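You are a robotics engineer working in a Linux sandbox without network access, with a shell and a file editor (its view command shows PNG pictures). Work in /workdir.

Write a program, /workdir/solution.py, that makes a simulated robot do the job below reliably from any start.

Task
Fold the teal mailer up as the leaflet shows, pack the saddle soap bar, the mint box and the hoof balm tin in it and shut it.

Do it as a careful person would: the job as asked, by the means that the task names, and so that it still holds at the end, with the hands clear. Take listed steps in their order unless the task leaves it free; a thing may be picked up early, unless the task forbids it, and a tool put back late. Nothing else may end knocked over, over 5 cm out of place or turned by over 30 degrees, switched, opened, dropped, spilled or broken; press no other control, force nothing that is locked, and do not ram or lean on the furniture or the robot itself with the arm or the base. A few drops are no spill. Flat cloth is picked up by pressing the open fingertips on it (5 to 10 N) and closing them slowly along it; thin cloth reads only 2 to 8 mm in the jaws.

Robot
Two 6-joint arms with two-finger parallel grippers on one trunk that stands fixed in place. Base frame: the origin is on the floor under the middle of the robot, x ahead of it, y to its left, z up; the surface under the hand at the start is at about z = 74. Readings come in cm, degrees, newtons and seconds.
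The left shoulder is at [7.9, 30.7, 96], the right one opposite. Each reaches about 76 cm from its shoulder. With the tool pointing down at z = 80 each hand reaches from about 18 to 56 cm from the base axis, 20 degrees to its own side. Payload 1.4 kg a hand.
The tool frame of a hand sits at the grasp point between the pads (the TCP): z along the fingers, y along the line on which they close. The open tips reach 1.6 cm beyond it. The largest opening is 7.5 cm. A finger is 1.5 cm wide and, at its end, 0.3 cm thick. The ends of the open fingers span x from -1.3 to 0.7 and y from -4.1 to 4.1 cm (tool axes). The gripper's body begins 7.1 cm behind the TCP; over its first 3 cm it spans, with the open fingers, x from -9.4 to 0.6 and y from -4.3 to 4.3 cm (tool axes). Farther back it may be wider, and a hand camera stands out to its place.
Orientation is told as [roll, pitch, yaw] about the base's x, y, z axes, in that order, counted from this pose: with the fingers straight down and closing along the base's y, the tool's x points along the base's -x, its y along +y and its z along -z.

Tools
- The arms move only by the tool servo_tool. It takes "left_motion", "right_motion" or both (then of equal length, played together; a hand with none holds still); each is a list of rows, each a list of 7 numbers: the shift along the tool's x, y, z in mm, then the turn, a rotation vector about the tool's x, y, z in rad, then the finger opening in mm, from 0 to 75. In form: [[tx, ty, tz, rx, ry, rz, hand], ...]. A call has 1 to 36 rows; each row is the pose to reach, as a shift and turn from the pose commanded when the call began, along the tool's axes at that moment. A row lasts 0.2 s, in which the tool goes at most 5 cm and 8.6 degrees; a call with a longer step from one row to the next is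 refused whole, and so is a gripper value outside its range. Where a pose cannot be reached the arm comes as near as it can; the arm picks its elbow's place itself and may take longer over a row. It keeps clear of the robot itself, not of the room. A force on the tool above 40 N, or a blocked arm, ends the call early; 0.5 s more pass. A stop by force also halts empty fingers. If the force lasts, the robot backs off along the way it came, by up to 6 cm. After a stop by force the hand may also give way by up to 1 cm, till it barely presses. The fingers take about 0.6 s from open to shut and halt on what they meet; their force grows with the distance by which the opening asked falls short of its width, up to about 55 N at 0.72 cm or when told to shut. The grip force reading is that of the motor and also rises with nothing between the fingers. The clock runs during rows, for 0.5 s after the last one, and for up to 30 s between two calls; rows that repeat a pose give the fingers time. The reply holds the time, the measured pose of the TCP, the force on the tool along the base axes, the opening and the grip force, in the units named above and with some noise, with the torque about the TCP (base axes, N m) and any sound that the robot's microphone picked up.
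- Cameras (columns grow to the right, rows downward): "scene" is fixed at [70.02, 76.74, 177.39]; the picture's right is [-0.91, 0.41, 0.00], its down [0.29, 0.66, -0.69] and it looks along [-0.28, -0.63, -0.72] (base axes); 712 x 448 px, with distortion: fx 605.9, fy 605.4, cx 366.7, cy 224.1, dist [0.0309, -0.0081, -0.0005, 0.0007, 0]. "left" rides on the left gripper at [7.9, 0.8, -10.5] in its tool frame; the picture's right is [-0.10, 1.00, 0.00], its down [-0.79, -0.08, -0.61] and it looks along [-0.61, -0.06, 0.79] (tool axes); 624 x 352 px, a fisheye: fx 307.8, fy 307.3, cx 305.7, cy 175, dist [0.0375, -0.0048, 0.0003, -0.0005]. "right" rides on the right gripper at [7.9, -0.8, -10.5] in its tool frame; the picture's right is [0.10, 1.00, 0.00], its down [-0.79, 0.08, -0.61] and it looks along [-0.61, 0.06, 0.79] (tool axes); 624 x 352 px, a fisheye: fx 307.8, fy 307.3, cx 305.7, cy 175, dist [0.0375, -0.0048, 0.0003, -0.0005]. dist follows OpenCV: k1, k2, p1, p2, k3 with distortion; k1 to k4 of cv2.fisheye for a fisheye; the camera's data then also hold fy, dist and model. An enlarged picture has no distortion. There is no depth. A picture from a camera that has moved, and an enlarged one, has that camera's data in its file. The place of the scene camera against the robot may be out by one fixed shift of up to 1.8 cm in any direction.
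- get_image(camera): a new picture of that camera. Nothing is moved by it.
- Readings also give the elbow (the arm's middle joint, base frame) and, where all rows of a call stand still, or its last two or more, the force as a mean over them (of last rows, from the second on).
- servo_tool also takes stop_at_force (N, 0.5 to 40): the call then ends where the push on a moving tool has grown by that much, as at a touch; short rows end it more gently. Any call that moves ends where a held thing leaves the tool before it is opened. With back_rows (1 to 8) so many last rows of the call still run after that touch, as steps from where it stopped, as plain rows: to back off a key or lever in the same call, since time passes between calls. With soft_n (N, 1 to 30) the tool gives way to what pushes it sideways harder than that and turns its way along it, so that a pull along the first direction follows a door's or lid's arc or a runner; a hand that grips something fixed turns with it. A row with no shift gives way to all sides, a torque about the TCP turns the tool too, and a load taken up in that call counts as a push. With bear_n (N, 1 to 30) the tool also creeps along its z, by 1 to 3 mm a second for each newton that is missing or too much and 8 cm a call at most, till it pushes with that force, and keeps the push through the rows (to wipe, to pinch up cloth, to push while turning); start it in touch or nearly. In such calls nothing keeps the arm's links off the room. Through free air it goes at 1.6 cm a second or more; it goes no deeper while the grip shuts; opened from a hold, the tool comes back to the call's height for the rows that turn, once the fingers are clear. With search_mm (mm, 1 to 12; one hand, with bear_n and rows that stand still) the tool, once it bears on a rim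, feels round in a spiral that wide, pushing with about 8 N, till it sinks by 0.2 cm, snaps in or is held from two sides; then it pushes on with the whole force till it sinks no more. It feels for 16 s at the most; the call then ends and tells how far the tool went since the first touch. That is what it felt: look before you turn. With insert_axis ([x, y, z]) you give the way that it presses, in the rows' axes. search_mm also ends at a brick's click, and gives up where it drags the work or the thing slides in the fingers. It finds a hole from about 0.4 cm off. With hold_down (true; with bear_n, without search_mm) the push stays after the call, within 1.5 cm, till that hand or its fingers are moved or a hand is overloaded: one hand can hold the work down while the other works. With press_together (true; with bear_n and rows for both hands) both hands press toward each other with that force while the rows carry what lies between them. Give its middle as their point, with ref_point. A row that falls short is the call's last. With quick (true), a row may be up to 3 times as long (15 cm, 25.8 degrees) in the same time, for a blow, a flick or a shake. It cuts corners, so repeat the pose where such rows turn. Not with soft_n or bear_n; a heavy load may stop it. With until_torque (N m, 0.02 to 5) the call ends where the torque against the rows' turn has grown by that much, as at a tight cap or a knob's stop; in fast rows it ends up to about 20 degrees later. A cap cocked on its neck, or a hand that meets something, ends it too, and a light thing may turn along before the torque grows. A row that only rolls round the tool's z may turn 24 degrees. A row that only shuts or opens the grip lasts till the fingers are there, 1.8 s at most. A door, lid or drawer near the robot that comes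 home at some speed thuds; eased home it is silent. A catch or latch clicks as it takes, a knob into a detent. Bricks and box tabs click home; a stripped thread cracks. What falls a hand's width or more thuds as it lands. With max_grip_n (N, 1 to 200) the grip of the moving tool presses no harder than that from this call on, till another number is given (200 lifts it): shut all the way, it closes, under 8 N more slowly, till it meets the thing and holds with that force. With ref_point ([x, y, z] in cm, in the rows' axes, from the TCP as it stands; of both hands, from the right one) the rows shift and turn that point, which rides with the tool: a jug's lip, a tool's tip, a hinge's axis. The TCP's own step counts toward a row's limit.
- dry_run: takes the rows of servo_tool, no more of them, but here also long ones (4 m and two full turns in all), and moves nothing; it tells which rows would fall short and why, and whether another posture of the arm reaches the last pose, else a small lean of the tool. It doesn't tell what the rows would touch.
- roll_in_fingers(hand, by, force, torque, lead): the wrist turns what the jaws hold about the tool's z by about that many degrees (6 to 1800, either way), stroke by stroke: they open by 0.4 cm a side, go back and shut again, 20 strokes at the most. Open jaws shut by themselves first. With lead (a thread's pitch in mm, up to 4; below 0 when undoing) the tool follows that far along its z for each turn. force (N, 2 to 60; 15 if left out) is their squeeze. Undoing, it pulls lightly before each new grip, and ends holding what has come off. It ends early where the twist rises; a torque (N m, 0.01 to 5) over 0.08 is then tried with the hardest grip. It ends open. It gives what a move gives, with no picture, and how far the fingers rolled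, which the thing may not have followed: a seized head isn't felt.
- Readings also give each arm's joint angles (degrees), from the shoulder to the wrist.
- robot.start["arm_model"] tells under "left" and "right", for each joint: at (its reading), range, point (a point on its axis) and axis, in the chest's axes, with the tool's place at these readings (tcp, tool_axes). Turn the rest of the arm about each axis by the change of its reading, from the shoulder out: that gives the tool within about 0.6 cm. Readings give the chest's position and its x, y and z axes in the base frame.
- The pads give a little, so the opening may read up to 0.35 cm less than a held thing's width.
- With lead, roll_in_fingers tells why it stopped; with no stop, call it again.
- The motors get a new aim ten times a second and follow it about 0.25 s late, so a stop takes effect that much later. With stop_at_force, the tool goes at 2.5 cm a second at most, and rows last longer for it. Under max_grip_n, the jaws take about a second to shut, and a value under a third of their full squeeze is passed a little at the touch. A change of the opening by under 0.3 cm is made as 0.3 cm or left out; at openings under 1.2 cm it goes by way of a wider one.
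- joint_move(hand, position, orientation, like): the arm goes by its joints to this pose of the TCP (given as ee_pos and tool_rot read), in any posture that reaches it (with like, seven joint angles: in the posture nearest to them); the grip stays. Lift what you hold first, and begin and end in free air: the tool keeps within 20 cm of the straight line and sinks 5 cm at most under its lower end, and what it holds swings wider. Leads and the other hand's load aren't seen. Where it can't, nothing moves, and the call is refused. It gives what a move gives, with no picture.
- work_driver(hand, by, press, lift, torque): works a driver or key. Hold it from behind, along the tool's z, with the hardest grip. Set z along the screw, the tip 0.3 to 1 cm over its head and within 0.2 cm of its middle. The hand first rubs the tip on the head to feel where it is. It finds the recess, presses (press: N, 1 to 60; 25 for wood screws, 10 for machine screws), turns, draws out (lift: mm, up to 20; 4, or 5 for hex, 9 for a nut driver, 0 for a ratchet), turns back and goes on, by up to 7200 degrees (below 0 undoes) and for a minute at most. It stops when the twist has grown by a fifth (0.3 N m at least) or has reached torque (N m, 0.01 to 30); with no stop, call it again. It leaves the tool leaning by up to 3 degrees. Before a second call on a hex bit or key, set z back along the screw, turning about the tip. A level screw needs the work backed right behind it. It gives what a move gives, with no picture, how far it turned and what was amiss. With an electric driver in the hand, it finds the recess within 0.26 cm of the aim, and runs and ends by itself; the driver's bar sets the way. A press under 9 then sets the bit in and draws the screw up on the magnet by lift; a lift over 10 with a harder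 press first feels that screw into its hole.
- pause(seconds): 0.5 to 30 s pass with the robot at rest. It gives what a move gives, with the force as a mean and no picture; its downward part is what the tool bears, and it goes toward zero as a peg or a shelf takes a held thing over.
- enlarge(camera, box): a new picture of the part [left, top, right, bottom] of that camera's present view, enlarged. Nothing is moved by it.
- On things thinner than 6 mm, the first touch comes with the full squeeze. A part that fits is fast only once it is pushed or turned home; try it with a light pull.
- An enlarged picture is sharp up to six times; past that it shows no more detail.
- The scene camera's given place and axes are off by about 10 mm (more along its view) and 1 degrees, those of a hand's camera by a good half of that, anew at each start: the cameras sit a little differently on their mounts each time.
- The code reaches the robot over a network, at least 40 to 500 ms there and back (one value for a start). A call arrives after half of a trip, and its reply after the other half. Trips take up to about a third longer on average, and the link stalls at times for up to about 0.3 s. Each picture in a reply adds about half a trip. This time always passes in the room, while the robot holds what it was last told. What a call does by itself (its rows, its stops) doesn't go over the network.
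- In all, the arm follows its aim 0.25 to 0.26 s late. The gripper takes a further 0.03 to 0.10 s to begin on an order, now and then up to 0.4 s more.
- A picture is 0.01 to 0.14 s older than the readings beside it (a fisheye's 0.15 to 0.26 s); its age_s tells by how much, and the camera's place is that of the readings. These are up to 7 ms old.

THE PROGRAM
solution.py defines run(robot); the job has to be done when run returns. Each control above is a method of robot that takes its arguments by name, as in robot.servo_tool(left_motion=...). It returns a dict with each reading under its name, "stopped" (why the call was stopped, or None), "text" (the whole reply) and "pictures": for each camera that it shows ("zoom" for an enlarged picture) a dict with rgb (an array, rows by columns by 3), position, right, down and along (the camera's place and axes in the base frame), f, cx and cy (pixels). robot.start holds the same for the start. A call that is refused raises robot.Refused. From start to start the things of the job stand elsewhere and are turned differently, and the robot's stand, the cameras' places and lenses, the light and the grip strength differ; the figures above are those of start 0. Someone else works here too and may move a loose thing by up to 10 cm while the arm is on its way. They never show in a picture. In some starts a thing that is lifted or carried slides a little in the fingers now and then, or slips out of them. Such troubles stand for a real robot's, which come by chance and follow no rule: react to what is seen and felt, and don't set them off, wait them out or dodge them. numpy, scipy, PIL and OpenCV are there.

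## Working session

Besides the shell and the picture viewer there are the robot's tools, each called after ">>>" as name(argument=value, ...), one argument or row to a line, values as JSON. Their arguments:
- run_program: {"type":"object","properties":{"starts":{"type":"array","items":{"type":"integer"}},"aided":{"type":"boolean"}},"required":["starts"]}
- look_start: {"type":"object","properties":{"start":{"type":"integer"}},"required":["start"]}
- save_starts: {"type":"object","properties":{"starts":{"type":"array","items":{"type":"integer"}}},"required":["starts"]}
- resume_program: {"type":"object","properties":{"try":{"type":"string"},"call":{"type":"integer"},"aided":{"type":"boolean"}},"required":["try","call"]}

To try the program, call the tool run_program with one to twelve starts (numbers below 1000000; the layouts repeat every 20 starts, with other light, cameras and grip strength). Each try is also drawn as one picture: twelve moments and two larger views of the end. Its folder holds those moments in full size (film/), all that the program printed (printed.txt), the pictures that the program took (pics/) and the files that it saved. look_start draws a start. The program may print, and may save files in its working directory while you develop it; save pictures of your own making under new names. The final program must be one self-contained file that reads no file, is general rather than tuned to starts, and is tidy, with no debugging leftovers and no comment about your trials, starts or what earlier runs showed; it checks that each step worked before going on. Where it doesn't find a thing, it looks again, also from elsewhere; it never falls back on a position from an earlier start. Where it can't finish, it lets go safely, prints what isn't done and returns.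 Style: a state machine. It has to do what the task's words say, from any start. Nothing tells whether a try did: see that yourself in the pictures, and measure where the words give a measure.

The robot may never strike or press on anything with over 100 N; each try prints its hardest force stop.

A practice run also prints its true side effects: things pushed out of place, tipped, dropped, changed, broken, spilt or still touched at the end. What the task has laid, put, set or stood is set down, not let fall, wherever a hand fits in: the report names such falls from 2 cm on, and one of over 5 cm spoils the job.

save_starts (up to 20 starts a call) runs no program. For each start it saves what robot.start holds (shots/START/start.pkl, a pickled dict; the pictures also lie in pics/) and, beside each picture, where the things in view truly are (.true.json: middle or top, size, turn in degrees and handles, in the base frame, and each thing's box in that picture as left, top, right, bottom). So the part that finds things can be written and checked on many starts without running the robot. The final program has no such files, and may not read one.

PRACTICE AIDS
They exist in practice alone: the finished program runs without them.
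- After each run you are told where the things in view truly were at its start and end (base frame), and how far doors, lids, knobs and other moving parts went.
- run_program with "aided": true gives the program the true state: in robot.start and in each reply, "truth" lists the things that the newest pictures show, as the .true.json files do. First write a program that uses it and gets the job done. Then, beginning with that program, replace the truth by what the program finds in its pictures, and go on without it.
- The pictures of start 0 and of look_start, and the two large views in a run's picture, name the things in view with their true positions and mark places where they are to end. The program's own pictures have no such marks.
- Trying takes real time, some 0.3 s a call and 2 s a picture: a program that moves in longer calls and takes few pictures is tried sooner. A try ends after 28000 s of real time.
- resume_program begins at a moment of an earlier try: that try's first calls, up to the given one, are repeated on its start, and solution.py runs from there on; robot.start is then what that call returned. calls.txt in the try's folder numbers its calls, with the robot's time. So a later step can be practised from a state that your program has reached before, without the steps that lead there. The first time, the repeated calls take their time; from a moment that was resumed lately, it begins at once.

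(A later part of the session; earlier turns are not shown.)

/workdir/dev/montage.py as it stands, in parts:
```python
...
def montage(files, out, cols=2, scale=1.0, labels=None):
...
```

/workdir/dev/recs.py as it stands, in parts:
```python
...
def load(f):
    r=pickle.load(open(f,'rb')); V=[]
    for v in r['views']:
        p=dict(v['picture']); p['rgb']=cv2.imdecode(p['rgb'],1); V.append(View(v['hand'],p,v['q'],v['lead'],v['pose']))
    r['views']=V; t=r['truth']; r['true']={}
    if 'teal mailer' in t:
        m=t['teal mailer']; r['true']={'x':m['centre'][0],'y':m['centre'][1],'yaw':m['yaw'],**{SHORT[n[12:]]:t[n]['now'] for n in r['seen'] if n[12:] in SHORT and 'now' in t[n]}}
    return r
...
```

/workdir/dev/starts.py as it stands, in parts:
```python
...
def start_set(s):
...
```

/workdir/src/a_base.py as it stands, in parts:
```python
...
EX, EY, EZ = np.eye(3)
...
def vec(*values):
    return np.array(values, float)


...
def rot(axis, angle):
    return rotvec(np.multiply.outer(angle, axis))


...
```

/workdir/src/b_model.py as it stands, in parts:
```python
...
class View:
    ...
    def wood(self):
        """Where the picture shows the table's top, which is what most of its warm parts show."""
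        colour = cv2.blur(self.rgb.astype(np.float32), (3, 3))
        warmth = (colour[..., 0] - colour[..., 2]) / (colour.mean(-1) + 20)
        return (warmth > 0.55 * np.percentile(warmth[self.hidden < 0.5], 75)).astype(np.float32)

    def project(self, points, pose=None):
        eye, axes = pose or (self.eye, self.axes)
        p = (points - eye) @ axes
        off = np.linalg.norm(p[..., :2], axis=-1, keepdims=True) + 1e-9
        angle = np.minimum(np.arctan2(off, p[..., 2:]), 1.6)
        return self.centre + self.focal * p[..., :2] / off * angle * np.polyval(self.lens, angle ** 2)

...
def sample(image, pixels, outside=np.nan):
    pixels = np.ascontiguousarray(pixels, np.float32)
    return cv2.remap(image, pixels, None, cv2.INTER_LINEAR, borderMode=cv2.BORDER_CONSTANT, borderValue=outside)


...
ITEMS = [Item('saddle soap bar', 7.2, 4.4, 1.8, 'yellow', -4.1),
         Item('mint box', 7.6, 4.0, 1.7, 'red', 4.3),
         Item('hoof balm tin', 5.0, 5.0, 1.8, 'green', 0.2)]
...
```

```bash
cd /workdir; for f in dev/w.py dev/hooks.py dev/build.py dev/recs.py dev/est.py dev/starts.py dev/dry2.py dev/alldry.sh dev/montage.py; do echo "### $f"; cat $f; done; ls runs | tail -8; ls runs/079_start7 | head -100
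```

```text
### dev/w.py
import io
AID=set('mailer items'.split()); STOP=None; SNAP=True
def dumps(obj):
    class P(pickle.Pickler):
        def persistent_id(s,o):
            if isinstance(o,Spy): return 'robot'
            if isinstance(o,type) and globals().get(o.__name__) is o: return o.__name__
    f=io.BytesIO(); P(f).dump(obj); return f.getvalue()
def loads(b,robot=None):
    class U(pickle.Unpickler):
        def persistent_load(s,n): return robot if n=='robot' else globals()[n]
    return U(io.BytesIO(b)).load()
def pack_view(v): return dict(hand=v.hand,picture=dict(rgb=cv2.imencode('.png',v.rgb)[1],f=v.focal[0],fy=v.focal[1],cx=v.centre[0],cy=v.centre[1],dist=v.lens[:-1][::-1]),q=v.q,lead=v.lead,pose=(v.eye,v.axes))
def brief(m,seen=None): return f"M({m['x']:.1f},{m['y']:.1f},{m['yaw']:.0f}) "+' '.join(f"{abbr(k)}{'=' if seen is None or k in seen else '~'}{m[k]:.0f}" for k in NAMES[1:] if abs(m[k])>2.5)
class Dev(Job):
    off={k:0 for k in PLACE}; state=()
    @property
    def spy(s): return s.rig.robot
    def record(s,kind,views,**more):
        pickle.dump(dict(kind=kind,state=s.state,n=s.spy.n,views=[pack_view(v) for v in views],truth=s.spy.truth,seen=s.seen(views),off=s.off,mailer=s.mailer and s.mailer.values,**more),open(f'rec_{s.spy.n:03d}_{kind}.pkl','wb'))
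    def seen(s,views): return {n for v in views for n in getattr(v,'names',())}
    def aided(s): return 'teal mailer' in s.spy.truth
    def fit_arms(s,blank,views):
        s.record('cal',views,blank=blank.values,arms={h:(a.errors,a.seat) for h,a in s.rig.hands.items()}); m=super().fit_arms(blank,views)
        if s.aided(): t=s.spy.mailer(); s.off={k:m[k]-t[k] for k in PLACE}
        print('  cal',len(s.sessions[-1][1]),'of',len(views),brief(m),'off',np.array(list(s.off.values()))); return m
    def survey(s):
        super().survey(); print('  places',brief(s.plan.first),brief(s.plan.work),s.lead)
    def measure(s,views):
        s.record('look',views); t0=time.process_time()
        if not s.aided(): m=super().measure(views); print('  saw',brief(m)); return m
        t=s.spy.mailer(); seen={SHORT.get(n[12:]) for n in s.seen(views)}; t=s.mailer.but({k:t[k] for k in seen if k}).but({k:t[k]+s.off[k] for k in PLACE})
        print('  true',brief(t,seen),'tilt',s.spy.truth['teal mailer'].get('tilt'))
        if 'mailer' in AID: return t
        m=super().measure(views); print('  err',np.array([m[k]-t[k] for k in PLACE]),' '.join(f'{abbr(k)}{m[k]-t[k]:+.0f}' for k in NAMES[1:] if abs(m[k]-t[k])>3.5)); return m
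    def find(s,item,views,level=TABLE):
        s.record('find'+item.name[0],views,item=item.name,level=level); t=s.spy.truth.get(item.name) if item.name in s.seen(views) else None
        true=t and Spot(vec(*t['centre'][:2],TABLE),t['yaw'],1); spot=true if 'items' in AID else super().find(item,views,level)
        print('  find',item.name.split()[-2],t and (np.array(t['centre']),t['yaw'],t['tilt']),*(() if 'items' in AID else ('got',spot and (spot.centre[:2]-(true.centre[:2] if t else 0),round(wrap(spot.heading-(t['yaw'] if t else 0),180)),round(spot.fit,2))))); return spot
    def attempt(s,state):
        if STOP and state[0] in STOP: print('stop before',state); raise SystemExit
        s.state=state; print(f'{s.spy.n} t{s.spy.time:.0f}',*state); super().attempt(state)
        if SNAP and s.aided(): 
            out=sys.stdout; sys.stdout=io.StringIO(); s.spy.snap(half=19); sys.stdout=out
        s.keep()
    def keep(s):
        for _,views in s.sessions:
            for v in views: [v.__dict__.pop(k,0) for k in list(v.__dict__) if getattr(v.__dict__[k],'size',0)>1000]
        s.rig.reply={k:v for k,v in s.rig.reply.items() if k not in('pictures','truth')}
        open(f'ck_{s.spy.n:03d}.pkl','wb').write(pickle.dumps(dict(n=s.spy.n,job=dumps(s),truth=s.spy.truth,scene={k:v for k,v in s.spy.scene.items() if k!='rgb'})))
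_view=Rig.view
def view(rig,hand,picture=None):
    v=_view(rig,hand,picture); v.names=list(getattr(rig.robot,'new',())); return v
Rig.view=view
def begin(robot):
    if not CHECKPOINT: return Dev(Spy(robot))
    d=pickle.loads(zlib.decompress(base64.b64decode(CHECKPOINT))); spy=Spy(robot,d['n']); spy.scene=d['scene']; spy.truth=d['truth']; return loads(d['job'],spy)
@logged
def run(robot):
    job=begin(robot)
    try: job.run(); print(f'end {job.spy.n} t{job.spy.time:.0f}')
    except SystemExit: pass
### dev/hooks.py


# ================================================================ development hooks
import sys, pickle, base64, time, traceback, zlib
np.set_printoptions(precision=2, suppress=True, linewidth=170)
SHORT={'front wall':'front','back wall':'back','lid':'lid','tuck flap':'tuck'}
for _h in HANDS:
    SHORT.update({f'{_h} front ear':f'{_h} front ear',f'{_h} back ear':f'{_h} back ear',f'{_h} lid wing':f'{_h} wing',f'{_h} outer wall':f'{_h} outer',f'{_h} wall top':f'{_h} top',f'{_h} inner wall':f'{_h} inner'})
def abbr(n): return ''.join(w[0] for w in n.split()) if ' ' in n else n
class Spy:
    """Counts calls and keeps the newest truth."""
    def __init__(s,robot,n=0):
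        s.robot=robot; s.n=n; s.start=robot.start; s.Refused=robot.Refused; s.truth={}; s.take(robot.start); s.time=robot.start.get('time',0); s.scene=robot.start['pictures'].get('scene')
    def take(s,r):
        s.new={t['name']:t for t in r.get('truth',[]) or []}; s.truth.update(s.new); s.time=r.get('time',getattr(s,'__dict__').get('time',0))
    def __getattr__(s,name):
        def call(**kw):
            r=getattr(s.robot,name)(**kw); s.n+=1
            if r.get('pictures'): s.take(r)
            s.time=r.get('time',s.time)
            extra=[l for l in r['text'].splitlines() if any(w in l.lower() for w in ('sound','click','heard','thud','short','could not','left the'))]
            if r.get('stopped') or extra: print('   !',s.n,r.get('stopped'),[e[:200] for e in extra])
            return r
        return call
    def mailer(s):
        m=s.truth['teal mailer']; v={'x':m['centre'][0],'y':m['centre'][1],'yaw':m['yaw']}
        v.update({SHORT[n[12:]]:t['now'] for n,t in s.truth.items() if n[12:] in SHORT and 'now' in t})
        return Mailer(v)
    def snap(s,tag='',at=(0,3,4),half=17):
        c=s.scene; d=s.mailer().world(at)-c['position']; z=d@c['along']; u=c['cx']+c['f']*(d@c['right'])/z; v=c['cy']+c['f']*(d@c['down'])/z; r=half*c['f']/z
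        s.enlarge(camera='scene',box=[int(b) for b in (max(0,u-r*1.5),max(0,v-r),min(712,u+r*1.5),min(448,v+r))])
        m=s.mailer(); seen={SHORT.get(n[12:]) for n in s.new}
        print(f"#{s.n} t{s.time:.0f} {tag} M({m['x']},{m['y']},{m['yaw']:.0f}) tilt{s.truth['teal mailer'].get('tilt')}",' '.join(f"{abbr(k)}{'=' if k in seen else '~'}{m[k]:.0f}" for k in NAMES[1:] if abs(m[k])>0.6),'?',','.join(abbr(k) for k in ('front','back','lid','tuck') if k not in seen))
        return m
def save(name,rig,**more):
    spy=rig.robot; rig.robot=None; reply=rig.reply; rig.reply={k:v for k,v in reply.items() if k!='pictures'}
    scene={k:v for k,v in spy.scene.items() if k!='rgb'}
    open(f'ck_{name}.pkl','wb').write(pickle.dumps(dict(n=spy.n,hands={h:a.__dict__|{'pose':tuple(a.pose),'aim':tuple(a.aim)[:2]} for h,a in rig.hands.items()},reply=rig.reply,sounds=rig.sounds,scene=scene,truth=spy.truth,more=more)))
    rig.robot=spy; rig.reply=reply; print('saved',name,'call',spy.n)
def restore(robot):
    d=pickle.loads(zlib.decompress(base64.b64decode(CHECKPOINT))); rig=Rig.__new__(Rig); rig.robot=Spy(robot,d['n']); rig.robot.scene=d['scene']; rig.robot.truth=d['truth']
    rig.reply=d['reply']; rig.sounds=d['sounds']; rig.hands={}
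    for h,a in d['hands'].items():
        rig.hands[h]=Hand.__new__(Hand); rig.hands[h].__dict__.update(a); rig.hands[h].pose=Pose(*a['pose']); rig.hands[h].aim=Pose(*a['aim'],a['pose'][2]); rig.adrift=False
    return rig,d['more']
def report(rig,m,hand,tag=''):
    p=rig.at(hand); w=rig.hands[hand].pose
    print(f"  {tag} {hand[0]} tip={m.local(p.tip)} e={(p.tip-w.tip)@m.R} dR={(logrot(p.R@w.R.T)@m.R).round(0)} g={p.gap}")
def keep_view(rig,hand,tag):
    v=rig.view(hand); m=rig.robot.mailer()
    pickle.dump(dict(hand=hand,picture=dict(rgb=v.rgb,f=v.focal[0],fy=v.focal[1],cx=v.centre[0],cy=v.centre[1],dist=v.lens[:-1][::-1]),q=v.q,lead=v.lead,pose=(v.eye,v.axes),truth=m.values),open(f'view_{rig.robot.n:03d}_{tag}.pkl','wb'))
    return v
def logged(body):
    def run(robot):
        out=sys.stdout; sys.stdout=open('log.txt','w',buffering=1)
        try: body(robot)
        except Exception: print(traceback.format_exc()[-900:])
        finally: sys.stdout=out
    return run
### dev/build.py
"""build.py [experiment.py [checkpoint.pkl]] -> solution.py (no argument: the final program)"""
import sys,glob,base64,zlib,pickle
s=''.join(open(f).read() for f in sorted(glob.glob('/workdir/src/*.py')))
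if len(sys.argv)>1:
    s+=open('/workdir/dev/hooks.py').read()
    if len(sys.argv)>2:
        b=open(sys.argv[2],'rb').read(); s+=f"CHECKPOINT={base64.b64encode(zlib.compress(b))!r}\n"; print('resume at call',pickle.loads(b)['n'])
    else: s+='CHECKPOINT=None\n'
    s+=''.join(open(f).read() for f in sys.argv[1].split(','))
open('/workdir/solution.py','w').write(s); compile(s,'solution.py','exec')
### dev/recs.py
exec(open('/workdir/dev/lab.py').read())
import pickle,sys,os,time
sys.path.insert(0,'/workdir/dev'); from montage import montage
SHORT={'front wall':'front','back wall':'back','lid':'lid','tuck flap':'tuck'}
for _h in HANDS: SHORT.update({f'{_h} front ear':f'{_h} front ear',f'{_h} back ear':f'{_h} back ear',f'{_h} lid wing':f'{_h} wing',f'{_h} outer wall':f'{_h} outer',f'{_h} wall top':f'{_h} top',f'{_h} inner wall':f'{_h} inner'})
def abbr(n): return ''.join(w[0] for w in n.split()) if ' ' in n else n
def brief(m): return f"M({m['x']:.1f},{m['y']:.1f},{m['yaw']:.0f}) "+' '.join(f"{abbr(k)}={m[k]:.0f}" for k in NAMES[1:] if abs(m[k])>2.5)
def load(f):
    r=pickle.load(open(f,'rb')); V=[]
    for v in r['views']:
        p=dict(v['picture']); p['rgb']=cv2.imdecode(p['rgb'],1); V.append(View(v['hand'],p,v['q'],v['lead'],v['pose']))
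    r['views']=V; t=r['truth']; r['true']={}
    if 'teal mailer' in t:
        m=t['teal mailer']; r['true']={'x':m['centre'][0],'y':m['centre'][1],'yaw':m['yaw'],**{SHORT[n[12:]]:t[n]['now'] for n in r['seen'] if n[12:] in SHORT and 'now' in t[n]}}
    return r
def draw(v,m,z=1.3):
    im=cv2.resize(v.rgb[...,::-1],None,fx=z,fy=z,interpolation=cv2.INTER_CUBIC)
    if m is None: return im
    P=m.place(RIM_PANEL,RIM_POINT); px=v.project(P); d,_=m.cast(v.eye,unit(P-v.eye)); vis=d>np.linalg.norm(P-v.eye,axis=1)-.5
    for p in px[vis]: cv2.circle(im,tuple(int(c) for c in (p+.5)*z),1,(0,0,255),-1)
    return im
### dev/est.py
exec(open('/workdir/dev/recs.py').read())
def job(f):
    r=load(f); e=Mailer(r['mailer']); t0=time.time(); fixed=[k for h in HANDS if e[h+' outer']>80 and r['state']!=('side',h) for k in side_creases(h)]; m,a=estimate(r['views'],e,[k for k in CREASES if k not in fixed]); T=r['true']
    err=np.array([m[k]-T[k]-r['off'][k] for k in PLACE]) if T else ''
    return f"{f.split('runs/')[1][:-9]} {'-'.join(r['state'])[:10]} {time.time()-t0:.0f}s a{a:.2f} {err} {brief(m).split(') ')[1]} |"+' '.join(f'{abbr(k)}{m[k]-T[k]:+.0f}' for k in CREASES if k in T and abs(m[k]-T[k])>3.5),[draw(v,m,1.2) for v in r['views']]
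if __name__=='__main__':
    from multiprocessing import Pool
    F=[f for a in sys.argv[1:] for f in sorted(glob.glob(f'/workdir/runs/{a}_look.pkl'))]; R=Pool(2).map(job,F,1)
    for t,_ in R: print(t)
    montage([i for _,I in R[:4] for i in I],'/workdir/view/a.png',2,1,[t[:20] for t,I in R[:4] for i in I])
### dev/starts.py
exec(open('/workdir/dev/recs.py').read()); import json
def start_set(s):
    c=f'/tmp/sv_{s}.pkl'; st=pickle.load(open(f'/workdir/shots/{s}/start.pkl','rb')); T={}
    for f in glob.glob(f'/workdir/shots/{s}/pics/*.true.json'):
        d=json.load(open(f)); T.update({t['name']:t for t in (d if isinstance(d,list) else d.get('things',d))})
    class R: start=st
    rig=Rig(R); V=[rig.view(h,st['pictures'][h]) for h in HANDS]; t=T['teal mailer']; m=M(*t['centre'][:2],t['yaw'])
    if os.path.exists(c):
        for v,p in zip(V,pickle.load(open(c,'rb'))): v.eye,v.axes=p
    else: [fit_camera(v,m) for v in V]; pickle.dump([(v.eye,v.axes) for v in V],open(c,'wb'))
    return V,m,T
### dev/dry2.py
"""dry2.py layout: runs the job on an ideal robot and reports reach and clearances."""
import sys,glob,json,pickle
exec(open('/workdir/dev/top.py').read().split("if __name__")[0])
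def truth(s):
    T={}
    for f in glob.glob(f'/workdir/shots/{s}/pics/*.true.json'):
        d=json.load(open(f)); T.update({t['name']:t for t in (d if isinstance(d,list) else d.get('things',d))})
    return T
VERBOSE='-v' in sys.argv
class DryRig(Rig):
    t=0; job=None
    def play(rig,steps,**o):
        W={}; n=len(next(iter(steps.values()))); rig.t+=n*.2+.9
        def low(k,v,i,what):
            if k not in W or v<W[k][0]: W[k]=(v,i,what)
        f=sys._getframe(1)
        while f.f_code.co_name in ('move','go','play','both','travel','run'): f=f.f_back
        m=rig.job.mailer; tree=m and card_tree(m)
        for i in range(n):
            A={h:cloud(a.side,inverse(a.side,*(a.aim_at(steps[h][i]) if h in steps else a.aim)[:2])[0],a.pose.gap) for h,a in rig.hands.items()}
            if i%2 and i<n-1: continue
            C={}
            for h,a in rig.hands.items():
                q,mg=a.joints(a.pose); C[h]=c=cloud(a.side,q,a.pose.gap)
                if h not in steps: continue
                low('reach',mg,i,f'{h[0]} {q.round(0)}'); k=c[:,4]>0; z=c[k,2]-c[k,3]-TABLE; low('table',z.min(),i,h[0]+PART[int(c[k,4][z.argmin()])])
                low('platform',min(room(c),room(A[h])),i,h[0])
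                if tree and (f.f_code.co_name in Job.__dict__ or f.f_code.co_name in Carrier.__dict__ or f.f_code.co_name!=rig.last or f.f_code.co_name in('hold','clasp','unclasp','let_go','drag')):
                    k=c[:,4]>(0 if f.f_code.co_name not in Job.__dict__ else -1); d,j=tree[0].query(c[k,:3]); d=d-c[k,3]-CARD/2; low('card',d.min(),i,f'{h[0]}{PART[int(c[k,4][d.argmin()])]}/{NAMES[tree[1][j[d.argmin()]]]}')
            for key,a,b in (('hands',C['left'],C['right']),('aims',A['left'],A['right'])):
                low(key,apart(a,b),i,'')
        for h in steps: rig.hands[h].aim=rig.hands[h].aim_at(steps[h][-1])
        rig.last=f.f_code.co_name
        lim={'reach':5,'table':.25,'platform':.8,'hands':2.5,'aims':2,'card':.5}
        bad=[f'{k} {v:.1f}@{i}/{n} {w}' for k,(v,i,w) in W.items() if v<lim[k]]
        if bad: print(f'   {f.f_code.co_name}:{f.f_lineno}','; '.join(bad))
    def wait(rig,s=.5): rig.t+=s
    def at(rig,h): return rig.hands[h].pose._replace(gap=rig.job.width if rig.laden else .25)
    def view(rig,h,p=None): rig.t+=.5
class DryJob(Job):
    def survey(j):
        for pose in SURVEY: j.both(pose,SQUARE,rest=5)
        j.mailer=j.blank; j.plan=Plan(j.ground); j.lead=j.plan.lead; j.spots=dict(j.true); print([p.origin[:2].tolist()+[p['yaw']] for p in (j.plan.first,j.plan.work)],j.lead)
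    def fit_arms(j,b,v): return b
    def measure(j,v): return j.mailer
    def pick(j,item): j.width=item.width; return super().pick(item)
    def find(j,item,v,level=TABLE): return j.true[item.name]
    def lock_side(j,h): super().lock_side(h); return True
    def attempt(j,state): print(f't{j.rig.t:.0f}',*state); super().attempt(state)
_set,_fetch=Carrier.set_down,Carrier.fetch
def set_down(c,item,g,centre,floor=0): _set(c,item,g,centre,floor); c.rig.job.true[item.name]=Spot(centre,g.heading,1); print('   set',centre[:2],g)
def fetch(c,item,spot,goal,m): r=c.rig.job.true[item.name]=_fetch(c,item,spot,goal,m); print('   fetched',spot.centre[:2],r.centre[:2]); return r
Carrier.set_down,Carrier.fetch=set_down,fetch
def ground_for(edge,foot,turn=0):
    g=Ground.__new__(Ground); u=MAP_POINTS@vec(cosd(turn),sind(turn),0); v=MAP_POINTS@vec(-sind(turn),cosd(turn),0); g.table=depth_inside((u>edge)&(u<foot+20*(np.abs(v)>22))&(np.abs(v)<(66 if turn else 54))); g.room=foot-u; return g
EDGE={0:(10.6,57.9,-44),7:(25,73,0),13:(26,74,0),1:(10,57,0),3:(10,58,0),16:(10,57,0),10:(20,68,0),6:(22,69,0),17:(25,73,0),15:(22,70,0),9:(22,70,0),12:(22,70,0)}
if __name__=='__main__':
    s=int(sys.argv[1]); st=pickle.load(open(f'/workdir/shots/{s}/start.pkl','rb')); T=truth(s)
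    class R: start=st; Refused=KeyError
    j=DryJob(R); j.rig.__class__=DryRig; j.rig.job=j; j.rig.last=''; m=T['teal mailer']; j.blank=M(*m['centre'][:2],m['yaw']); j.plan=None; j.ground=ground_for(*EDGE.get(s,(14,62,0)))
    j.true={i.name:Spot(vec(*T[i.name]['centre'][:2],TABLE),T[i.name]['yaw'],1) for i in ITEMS}
    if '-i' in sys.argv:
        for n in 'calibrate crease back_wall front_wall ears side flaps close'.split():
            def quiet(j,*a,f=getattr(Job,n)):
                p=DryRig.play; DryRig.play=lambda r,steps,**o:[setattr(r.hands[h],'aim',r.hands[h].aim_at(ps[-1])) for h,ps in steps.items()]; f(j,*a); DryRig.play=p
            setattr(DryJob,n,quiet)
        DryJob.attempt=Job.attempt
    j.run(); print('time',round(j.rig.t))
### dev/alldry.sh
for s in "$@"; do echo -n "$s: "; python3 /workdir/dev/dry2.py $s -i | grep -v -E '^   (shut|clasp|unclasp|tilt|set_down):[0-9]+ card' | sed -E 's/np.float64\(([-0-9]+)[.0-9]*\)/\1/; s/Grasp\(hand=//; s/heading=//' | grep -v -E "set \[3[678]\.[59] " | tr '\n' '|' | tr -s ' ' | cut -c1-420; echo; done
### dev/montage.py
import sys, cv2, numpy as np
def montage(files, out, cols=2, scale=1.0, labels=None):
    ims=[cv2.imread(f) if isinstance(f,str) else f for f in files]
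    h=max(i.shape[0] for i in ims); w=max(i.shape[1] for i in ims)
    rows=(len(ims)+cols-1)//cols
    M=np.zeros((rows*h,cols*w,3),np.uint8)
    for k,i in enumerate(ims):
        r,c=divmod(k,cols)
        M[r*h:r*h+i.shape[0],c*w:c*w+i.shape[1]]=i
        lab=labels[k] if labels else (files[k][-30:] if isinstance(files[k],str) else str(k))
        cv2.putText(M,lab,(c*w+4,r*h+16),0,0.5,(0,0,0),3); cv2.putText(M,lab,(c*w+4,r*h+16),0,0.5,(255,255,255),1)
    if scale!=1: M=cv2.resize(M,None,fx=scale,fy=scale,interpolation=cv2.INTER_AREA if scale<1 else cv2.INTER_CUBIC)
    cv2.imwrite(out,M)
if __name__=='__main__':
    montage(sys.argv[4:],sys.argv[1],int(sys.argv[2]),float(sys.argv[3]))
073_start7
074_start7
075_start7
076_start7
077_start7
078_start7
079_start2
079_start7
calls.txt
ck_017.pkl
ck_058.pkl
ck_089.pkl
ck_107.pkl
ck_120.pkl
ck_141.pkl
ck_162.pkl
ck_192.pkl
ck_219.pkl
ck_229.pkl
ck_250.pkl
ck_268.pkl
ck_291.pkl
ck_340.pkl
ck_379.pkl
ck_390.pkl
ck_430.pkl
ck_470.pkl
ck_481.pkl
film
film.png
log.txt
pics
printed.txt
rec_015_cal.pkl
rec_016_findh.pkl
rec_016_findm.pkl
rec_016_finds.pkl
rec_056_cal.pkl
rec_088_look.pkl
rec_106_look.pkl
rec_119_look.pkl
rec_140_look.pkl
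rec_161_look.pkl
rec_191_look.pkl
rec_218_look.pkl
rec_222_finds.pkl
rec_228_look.pkl
rec_233_finds.pkl
rec_235_finds.pkl
rec_241_finds.pkl
rec_245_finds.pkl
rec_249_look.pkl
rec_253_findm.pkl
rec_259_findm.pkl
rec_263_findm.pkl
rec_267_look.pkl
rec_276_findh.pkl
rec_282_findh.pkl
rec_286_findh.pkl
rec_290_look.pkl
rec_339_look.pkl
rec_378_look.pkl
rec_389_look.pkl
rec_429_look.pkl
rec_469_look.pkl
rec_480_look.pkl
solution.py
```

```bash
cd /workdir; export OMP_NUM_THREADS=1; cat dev/lab.py | head -30; cat > dev/col.py <<'E'
exec(open('/workdir/dev/starts.py').read())
def inside(v,item,t,shrink=.6):
    g=np.stack(np.meshgrid(np.linspace(-.5,.5,9)*item.length*shrink,np.linspace(-.5,.5,7)*item.width*shrink,[0]),-1).reshape(-1,3)
    P=vec(*t['centre'][:2],t['centre'][2]+item.height/2)+g@rot(EZ,t['yaw']).T
    px=v.project(P)[None]; ok=sample(v.hidden,px,1)[0]<.5
    return sample(v.rgb.astype(np.float32),px,0)[0][ok]
def lc(c): c=np.log(np.asarray(c,float)+4); return np.stack([c[...,0]-c[...,1],c[...,1]-c[...,2],c[...,1]],-1)
for s in range(20):
    V,m,T=start_set(s)
    for v in V:
        w=v.rgb[(v.wood()>.5)&(v.hidden<.5)]; W=np.median(w,0); L=lc(w); line=f'{s:2d}{v.hand[0]} wood {W.astype(int)} {lc(W)[:2]} sd{L.std(0)[:2]}'
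        for it in ITEMS:
            if it.name in T:
                c=inside(v,it,T[it.name])
                if len(c)>15: line+=f' {it.colour[0]} {np.median(c,0).astype(int)}{np.median(lc(c),0)-lc(W)}'
        if len(line)>55: print(line)
E
python3 dev/col.py
```

```text
import glob,numpy as np
from scipy.spatial import cKDTree
exec(''.join(open(f).read() for f in sorted(glob.glob('/workdir/src/*.py')))); np.set_printoptions(precision=2,suppress=True,linewidth=200)
MV=Moves(None,None)
def M(x=38,y=0,yaw=-90,**k): return Mailer({'x':x,'y':y,'yaw':yaw,**{a.replace('_',' '):b for a,b in k.items()}})
def margin(pose,m,hand='right',full=False):
    p=MV.placed(hand,pose,m); r=inverse(SIDE[hand],p.tip-p.R@TIP,p.R); return r if full else r[1]
exec(open('/workdir/dev/body.py').read())
_g=np.stack([*np.meshgrid(np.arange(-23,23,.3),np.arange(-12,28,.3))],-1).reshape(-1,2); _n=panel_at(_g); _g,_n=np.c_[_g[_n>=0],np.full((_n>=0).sum(),CARD/2)],_n[_n>=0]
def card_tree(m,skip=()):
    k=~np.isin(_n,[NAMES.index(a) for a in skip]); return cKDTree(m.place(_n[k],_g[k])),_n[k]
def room(c):
    k=c[:,4]<6; e=c[k]
    return (np.minimum(np.linalg.norm(np.maximum(np.abs(e[:,:3]-vec(0,0,80))-vec(17.3,43,5),0),axis=1),np.hypot(np.maximum(np.hypot(e[:,0]-6,np.abs(e[:,1])-30)-6.5,0),np.maximum(e[:,2]-98,0)))-e[:,3]*np.where(e[:,4]==4,1.28,1)).min()
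def body(pose,m,hand='right',fine=True):
    p=MV.placed(hand,pose,m); q,mg=inverse(SIDE[hand],p.tip-p.R@TIP,p.R); return cloud(SIDE[hand],q,pose.gap,fine),mg
def clearance(pose,m,tree,hand='right',tip=False):
    c,_=body(pose,m,hand); H=c if tip else c[c[:,4]>0]
    d,j=tree[0].query(H[:,:3]); d=d-H[:,3]-CARD/2; i=d.argmin(); z=(H[:,2]-H[:,3]-TABLE).min()
    return (round(d[i],2),PART[int(H[i,4])],NAMES[tree[1][j[i]]]) if d[i]<z else (round(z,2),'','table')
def apart(a,b):
    d,j=cKDTree(b[b[:,3]==0,:3]).query(a[:,:3]); r=(d-a[:,3]).min(); bb=b[b[:,3]>0]
    return min(r,(np.linalg.norm(a[:,None,:3]-bb[None,:,:3],axis=-1)-a[:,None,3]-bb[None,:,3]).min())
 0l wood [202 157  99] [0.25 0.45] sd[0.12 0.08] r [213  88  78][ 0.63 -0.34 -0.56]
 0r wood [215 168 106] [0.24 0.45] sd[0.06 0.07] r [251 155 140][ 0.22 -0.35 -0.07] g [ 72 116  73][-0.7  -0.01 -0.36]
 1l wood [230 190 128] [0.19 0.39] sd[0.04 0.09] y [254 250 121][-0.17  0.33  0.27] g [162 189 175][-0.34 -0.31 -0.  ]
 1r wood [220 177 114] [0.21 0.43] sd[0.08 0.1 ] y [247 219  90][-0.09  0.43  0.21] r [205  82  67][ 0.63 -0.27 -0.73] g [138 168 140][-0.41 -0.26 -0.05]
 2l wood [208 163 102] [0.24 0.45] sd[0.1  0.12] y [239 209  80][-0.1   0.48  0.24] r [222  78  68][ 0.75 -0.33 -0.71] g [169 191 170][-0.36 -0.35  0.16]
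 2r wood [195 157 107] [0.21 0.37] sd[0.07 0.08] y [248 212  93][-0.06  0.43  0.3 ] r [220  94  85][ 0.61 -0.27 -0.49] g [ 96 128 102][-0.52 -0.11 -0.2 ]
 3l wood [226 179 109] [0.23 0.48] sd[0.1  0.09] r [220  85  71][ 0.67 -0.34 -0.71]
 3r wood [193 152  96] [0.23 0.44] sd[0.08 0.1 ] y [218 180  63][-0.04  0.6   0.17] r [192  71  58][ 0.71 -0.28 -0.72] g [129 154 129][-0.4  -0.27  0.02]
 4l wood [181 145  90] [0.22 0.46] sd[0.02 0.11] y [216 180  61][-0.04  0.58  0.21]
 4r wood [198 163 109] [0.19 0.39] sd[0.07 0.11] y [227 192  73][-0.02  0.52  0.16] r [220 124 113][ 0.37 -0.31 -0.26] g [125 161 140][-0.43 -0.26 -0.01]
 5l wood [218 173 111] [0.23 0.43] sd[0.04 0.11] y [254 229 102][-0.12  0.34  0.28] g [170 193 176][-0.35 -0.36  0.11]
 5r wood [201 161 111] [0.22 0.36] sd[0.07 0.11] y [254 220  86][-0.08  0.58  0.31] r [227  97  90][ 0.6  -0.27 -0.49] g [ 75 116  84][-0.64 -0.02 -0.31]
 6l wood [244 207 144] [0.16 0.35] sd[0.1 0.1] y [254 251 113][-0.15  0.42  0.19] r [248  95  86][ 0.67 -0.29 -0.75]
 6r wood [215 180 128] [0.17 0.33] sd[0.06 0.08] y [246 222  90][-0.07  0.51  0.21] r [233 110 101][ 0.56 -0.26 -0.47] g [ 81 136  94][-0.65  0.03 -0.27]
 7l wood [208 167 109] [0.21 0.41] sd[0.09 0.1 ] y [240 202  80][-0.06  0.48  0.19] r [211  88  81][ 0.64 -0.33 -0.62]
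 7r wood [231 190 132] [0.19 0.36] sd[0.06 0.07] r [238 112 103][ 0.56 -0.27 -0.51] g [121 155 128][-0.49 -0.12 -0.19]
 8l wood [214 167 110] [0.24 0.41] sd[0.13 0.1 ] y [244 205  80][-0.07  0.49  0.2 ] r [212  72  68][ 0.81 -0.34 -0.8 ] g [156 181 164][-0.39 -0.31  0.08]
 8r wood [211 174 122] [0.19 0.35] sd[0.11 0.1 ] y [242 209  86][-0.05  0.53  0.18] r [217  92  88][ 0.65 -0.31 -0.62] g [ 90 144 107][-0.63 -0.06 -0.18]
 9l wood [195 159 109] [0.2  0.37] sd[0.13 0.11] y [231 199  81][-0.06  0.49  0.22] r [185  69  68][ 0.73 -0.35 -0.79]
 9r wood [184 157 116] [0.16 0.29] sd[0.09 0.1 ] y [217 195  93][-0.05  0.43  0.21] r [182  76  77][ 0.68 -0.3  -0.69] g [133 172 166][-0.41 -0.26  0.09]
10l wood [231 172 108] [0.29 0.45] sd[0.02 0.07] g [210 214 194][-0.3  -0.35  0.21]
10r wood [217 169 111] [0.24 0.41] sd[0.03 0.09] y [244 203  74][-0.06  0.55  0.18]
11l wood [225 179 118] [0.22 0.41] sd[0.09 0.11] y [253 225  96][-0.11  0.41  0.22] r [217  78  71][ 0.76 -0.31 -0.79] g [176 194 178][-0.35 -0.32  0.08]
11r wood [215 174 122] [0.21 0.35] sd[0.05 0.1 ] y [247 213  87][-0.06  0.52  0.2 ] r [221 107 100][ 0.49 -0.28 -0.46] g [142 173 155][-0.4  -0.23 -0.  ]
12l wood [212 162  98] [0.26 0.49] sd[0.09 0.1 ] r [220 104  89][ 0.47 -0.35 -0.43] g [108 136  94][-0.48 -0.13 -0.16]
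12r wood [224 164 101] [0.31 0.47] sd[0.07 0.09] y [251 202  75][-0.09  0.49  0.21] r [236 121 102][ 0.35 -0.3  -0.29] g [143 159 127][-0.41 -0.25 -0.03]
13l wood [196 166 116] [0.16 0.35] sd[0.1  0.08] r [206  84  80][ 0.7  -0.32 -0.66]
13r wood [143 115  78] [0.21 0.37] sd[0.04 0.05] y [174 145  53][-0.04  0.58  0.23] r [159  69  65][ 0.58 -0.31 -0.48] g [55 92 64][-0.68 -0.06 -0.21]
14l wood [196 159 101] [0.2  0.44] sd[0.09 0.12] y [225 197  72][-0.07  0.55  0.21] r [205  89  82][ 0.61 -0.35 -0.56]
14r wood [222 180 121] [0.21 0.39] sd[0.05 0.09] y [252 219  76][-0.07  0.63  0.19] r [247 127 116][ 0.44 -0.29 -0.33]
15l wood [163 135  90] [0.18 0.39] sd[0.09 0.1 ] y [190 162  60][-0.03  0.58  0.18] r [159  58  58][ 0.77 -0.35 -0.79] g [149 173 169][-0.34 -0.38  0.24]
15r wood [163 131  90] [0.21 0.36] sd[0.08 0.1 ] y [180 148  51][-0.02  0.65  0.12] r [162  71  66][ 0.61 -0.3  -0.58]
16l wood [209 165 107] [0.23 0.42] sd[0.1  0.11] y [237 202  81][-0.07  0.45  0.2 ] r [215  83  76][ 0.68 -0.34 -0.65]
16r wood [231 192 136] [0.18 0.34] sd[0.07 0.09] y [253 244 103][-0.15  0.52  0.24] r [240 100  94][ 0.65 -0.27 -0.63] g [160 200 181][-0.4  -0.24  0.04]
17r wood [193 155 112] [0.21 0.32] sd[0.08 0.07] r [195  83  77][ 0.63 -0.26 -0.59] g [113 144 129][-0.45 -0.22 -0.07]
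18l wood [204 174 120] [0.16 0.36] sd[0.09 0.12] y [250 224  80][-0.04  0.64  0.25] r [198  72  69][ 0.79 -0.34 -0.84] g [162 199 195][-0.36 -0.34  0.14]
18r wood [197 172 124] [0.13 0.32] sd[0.07 0.09] y [231 207  92][-0.02  0.47  0.18] r [196  97  93][ 0.57 -0.3  -0.55] g [ 64 117  85][-0.7  -0.02 -0.37]
19l wood [178 147  96] [0.19 0.41] sd[0.03 0.12] y [204 185  74][-0.09  0.49  0.23] g [144 166 153][-0.34 -0.33  0.12]
19r wood [214 173 112] [0.21 0.42] sd[0.06 0.1 ] y [254 221  75][-0.07  0.63  0.24] r [222 101  89][ 0.57 -0.3  -0.52] g [149 178 153][-0.39 -0.28  0.03]
```

```bash
cd /workdir; export OMP_NUM_THREADS=1; cat > dev/fv.py <<'E'
exec(open('/workdir/dev/recs.py').read())
F=[f for a in sys.argv[1:] for f in sorted(glob.glob(f'/workdir/runs/{a}.pkl'))]; I=[];L=[]
for f in F:
    r=load(f)
    if len(r['views'])>2: continue
    for v in r['views']: I.append(v.rgb[...,::-1]); L.append(f[-22:-4])
montage(I[:12],'/workdir/view/a.png',3,1,L)
E
python3 dev/fv.py '079_start7/rec_2[3-8]*_find*' '079_start2/rec_*_find*'
```

```text
(no output)
```

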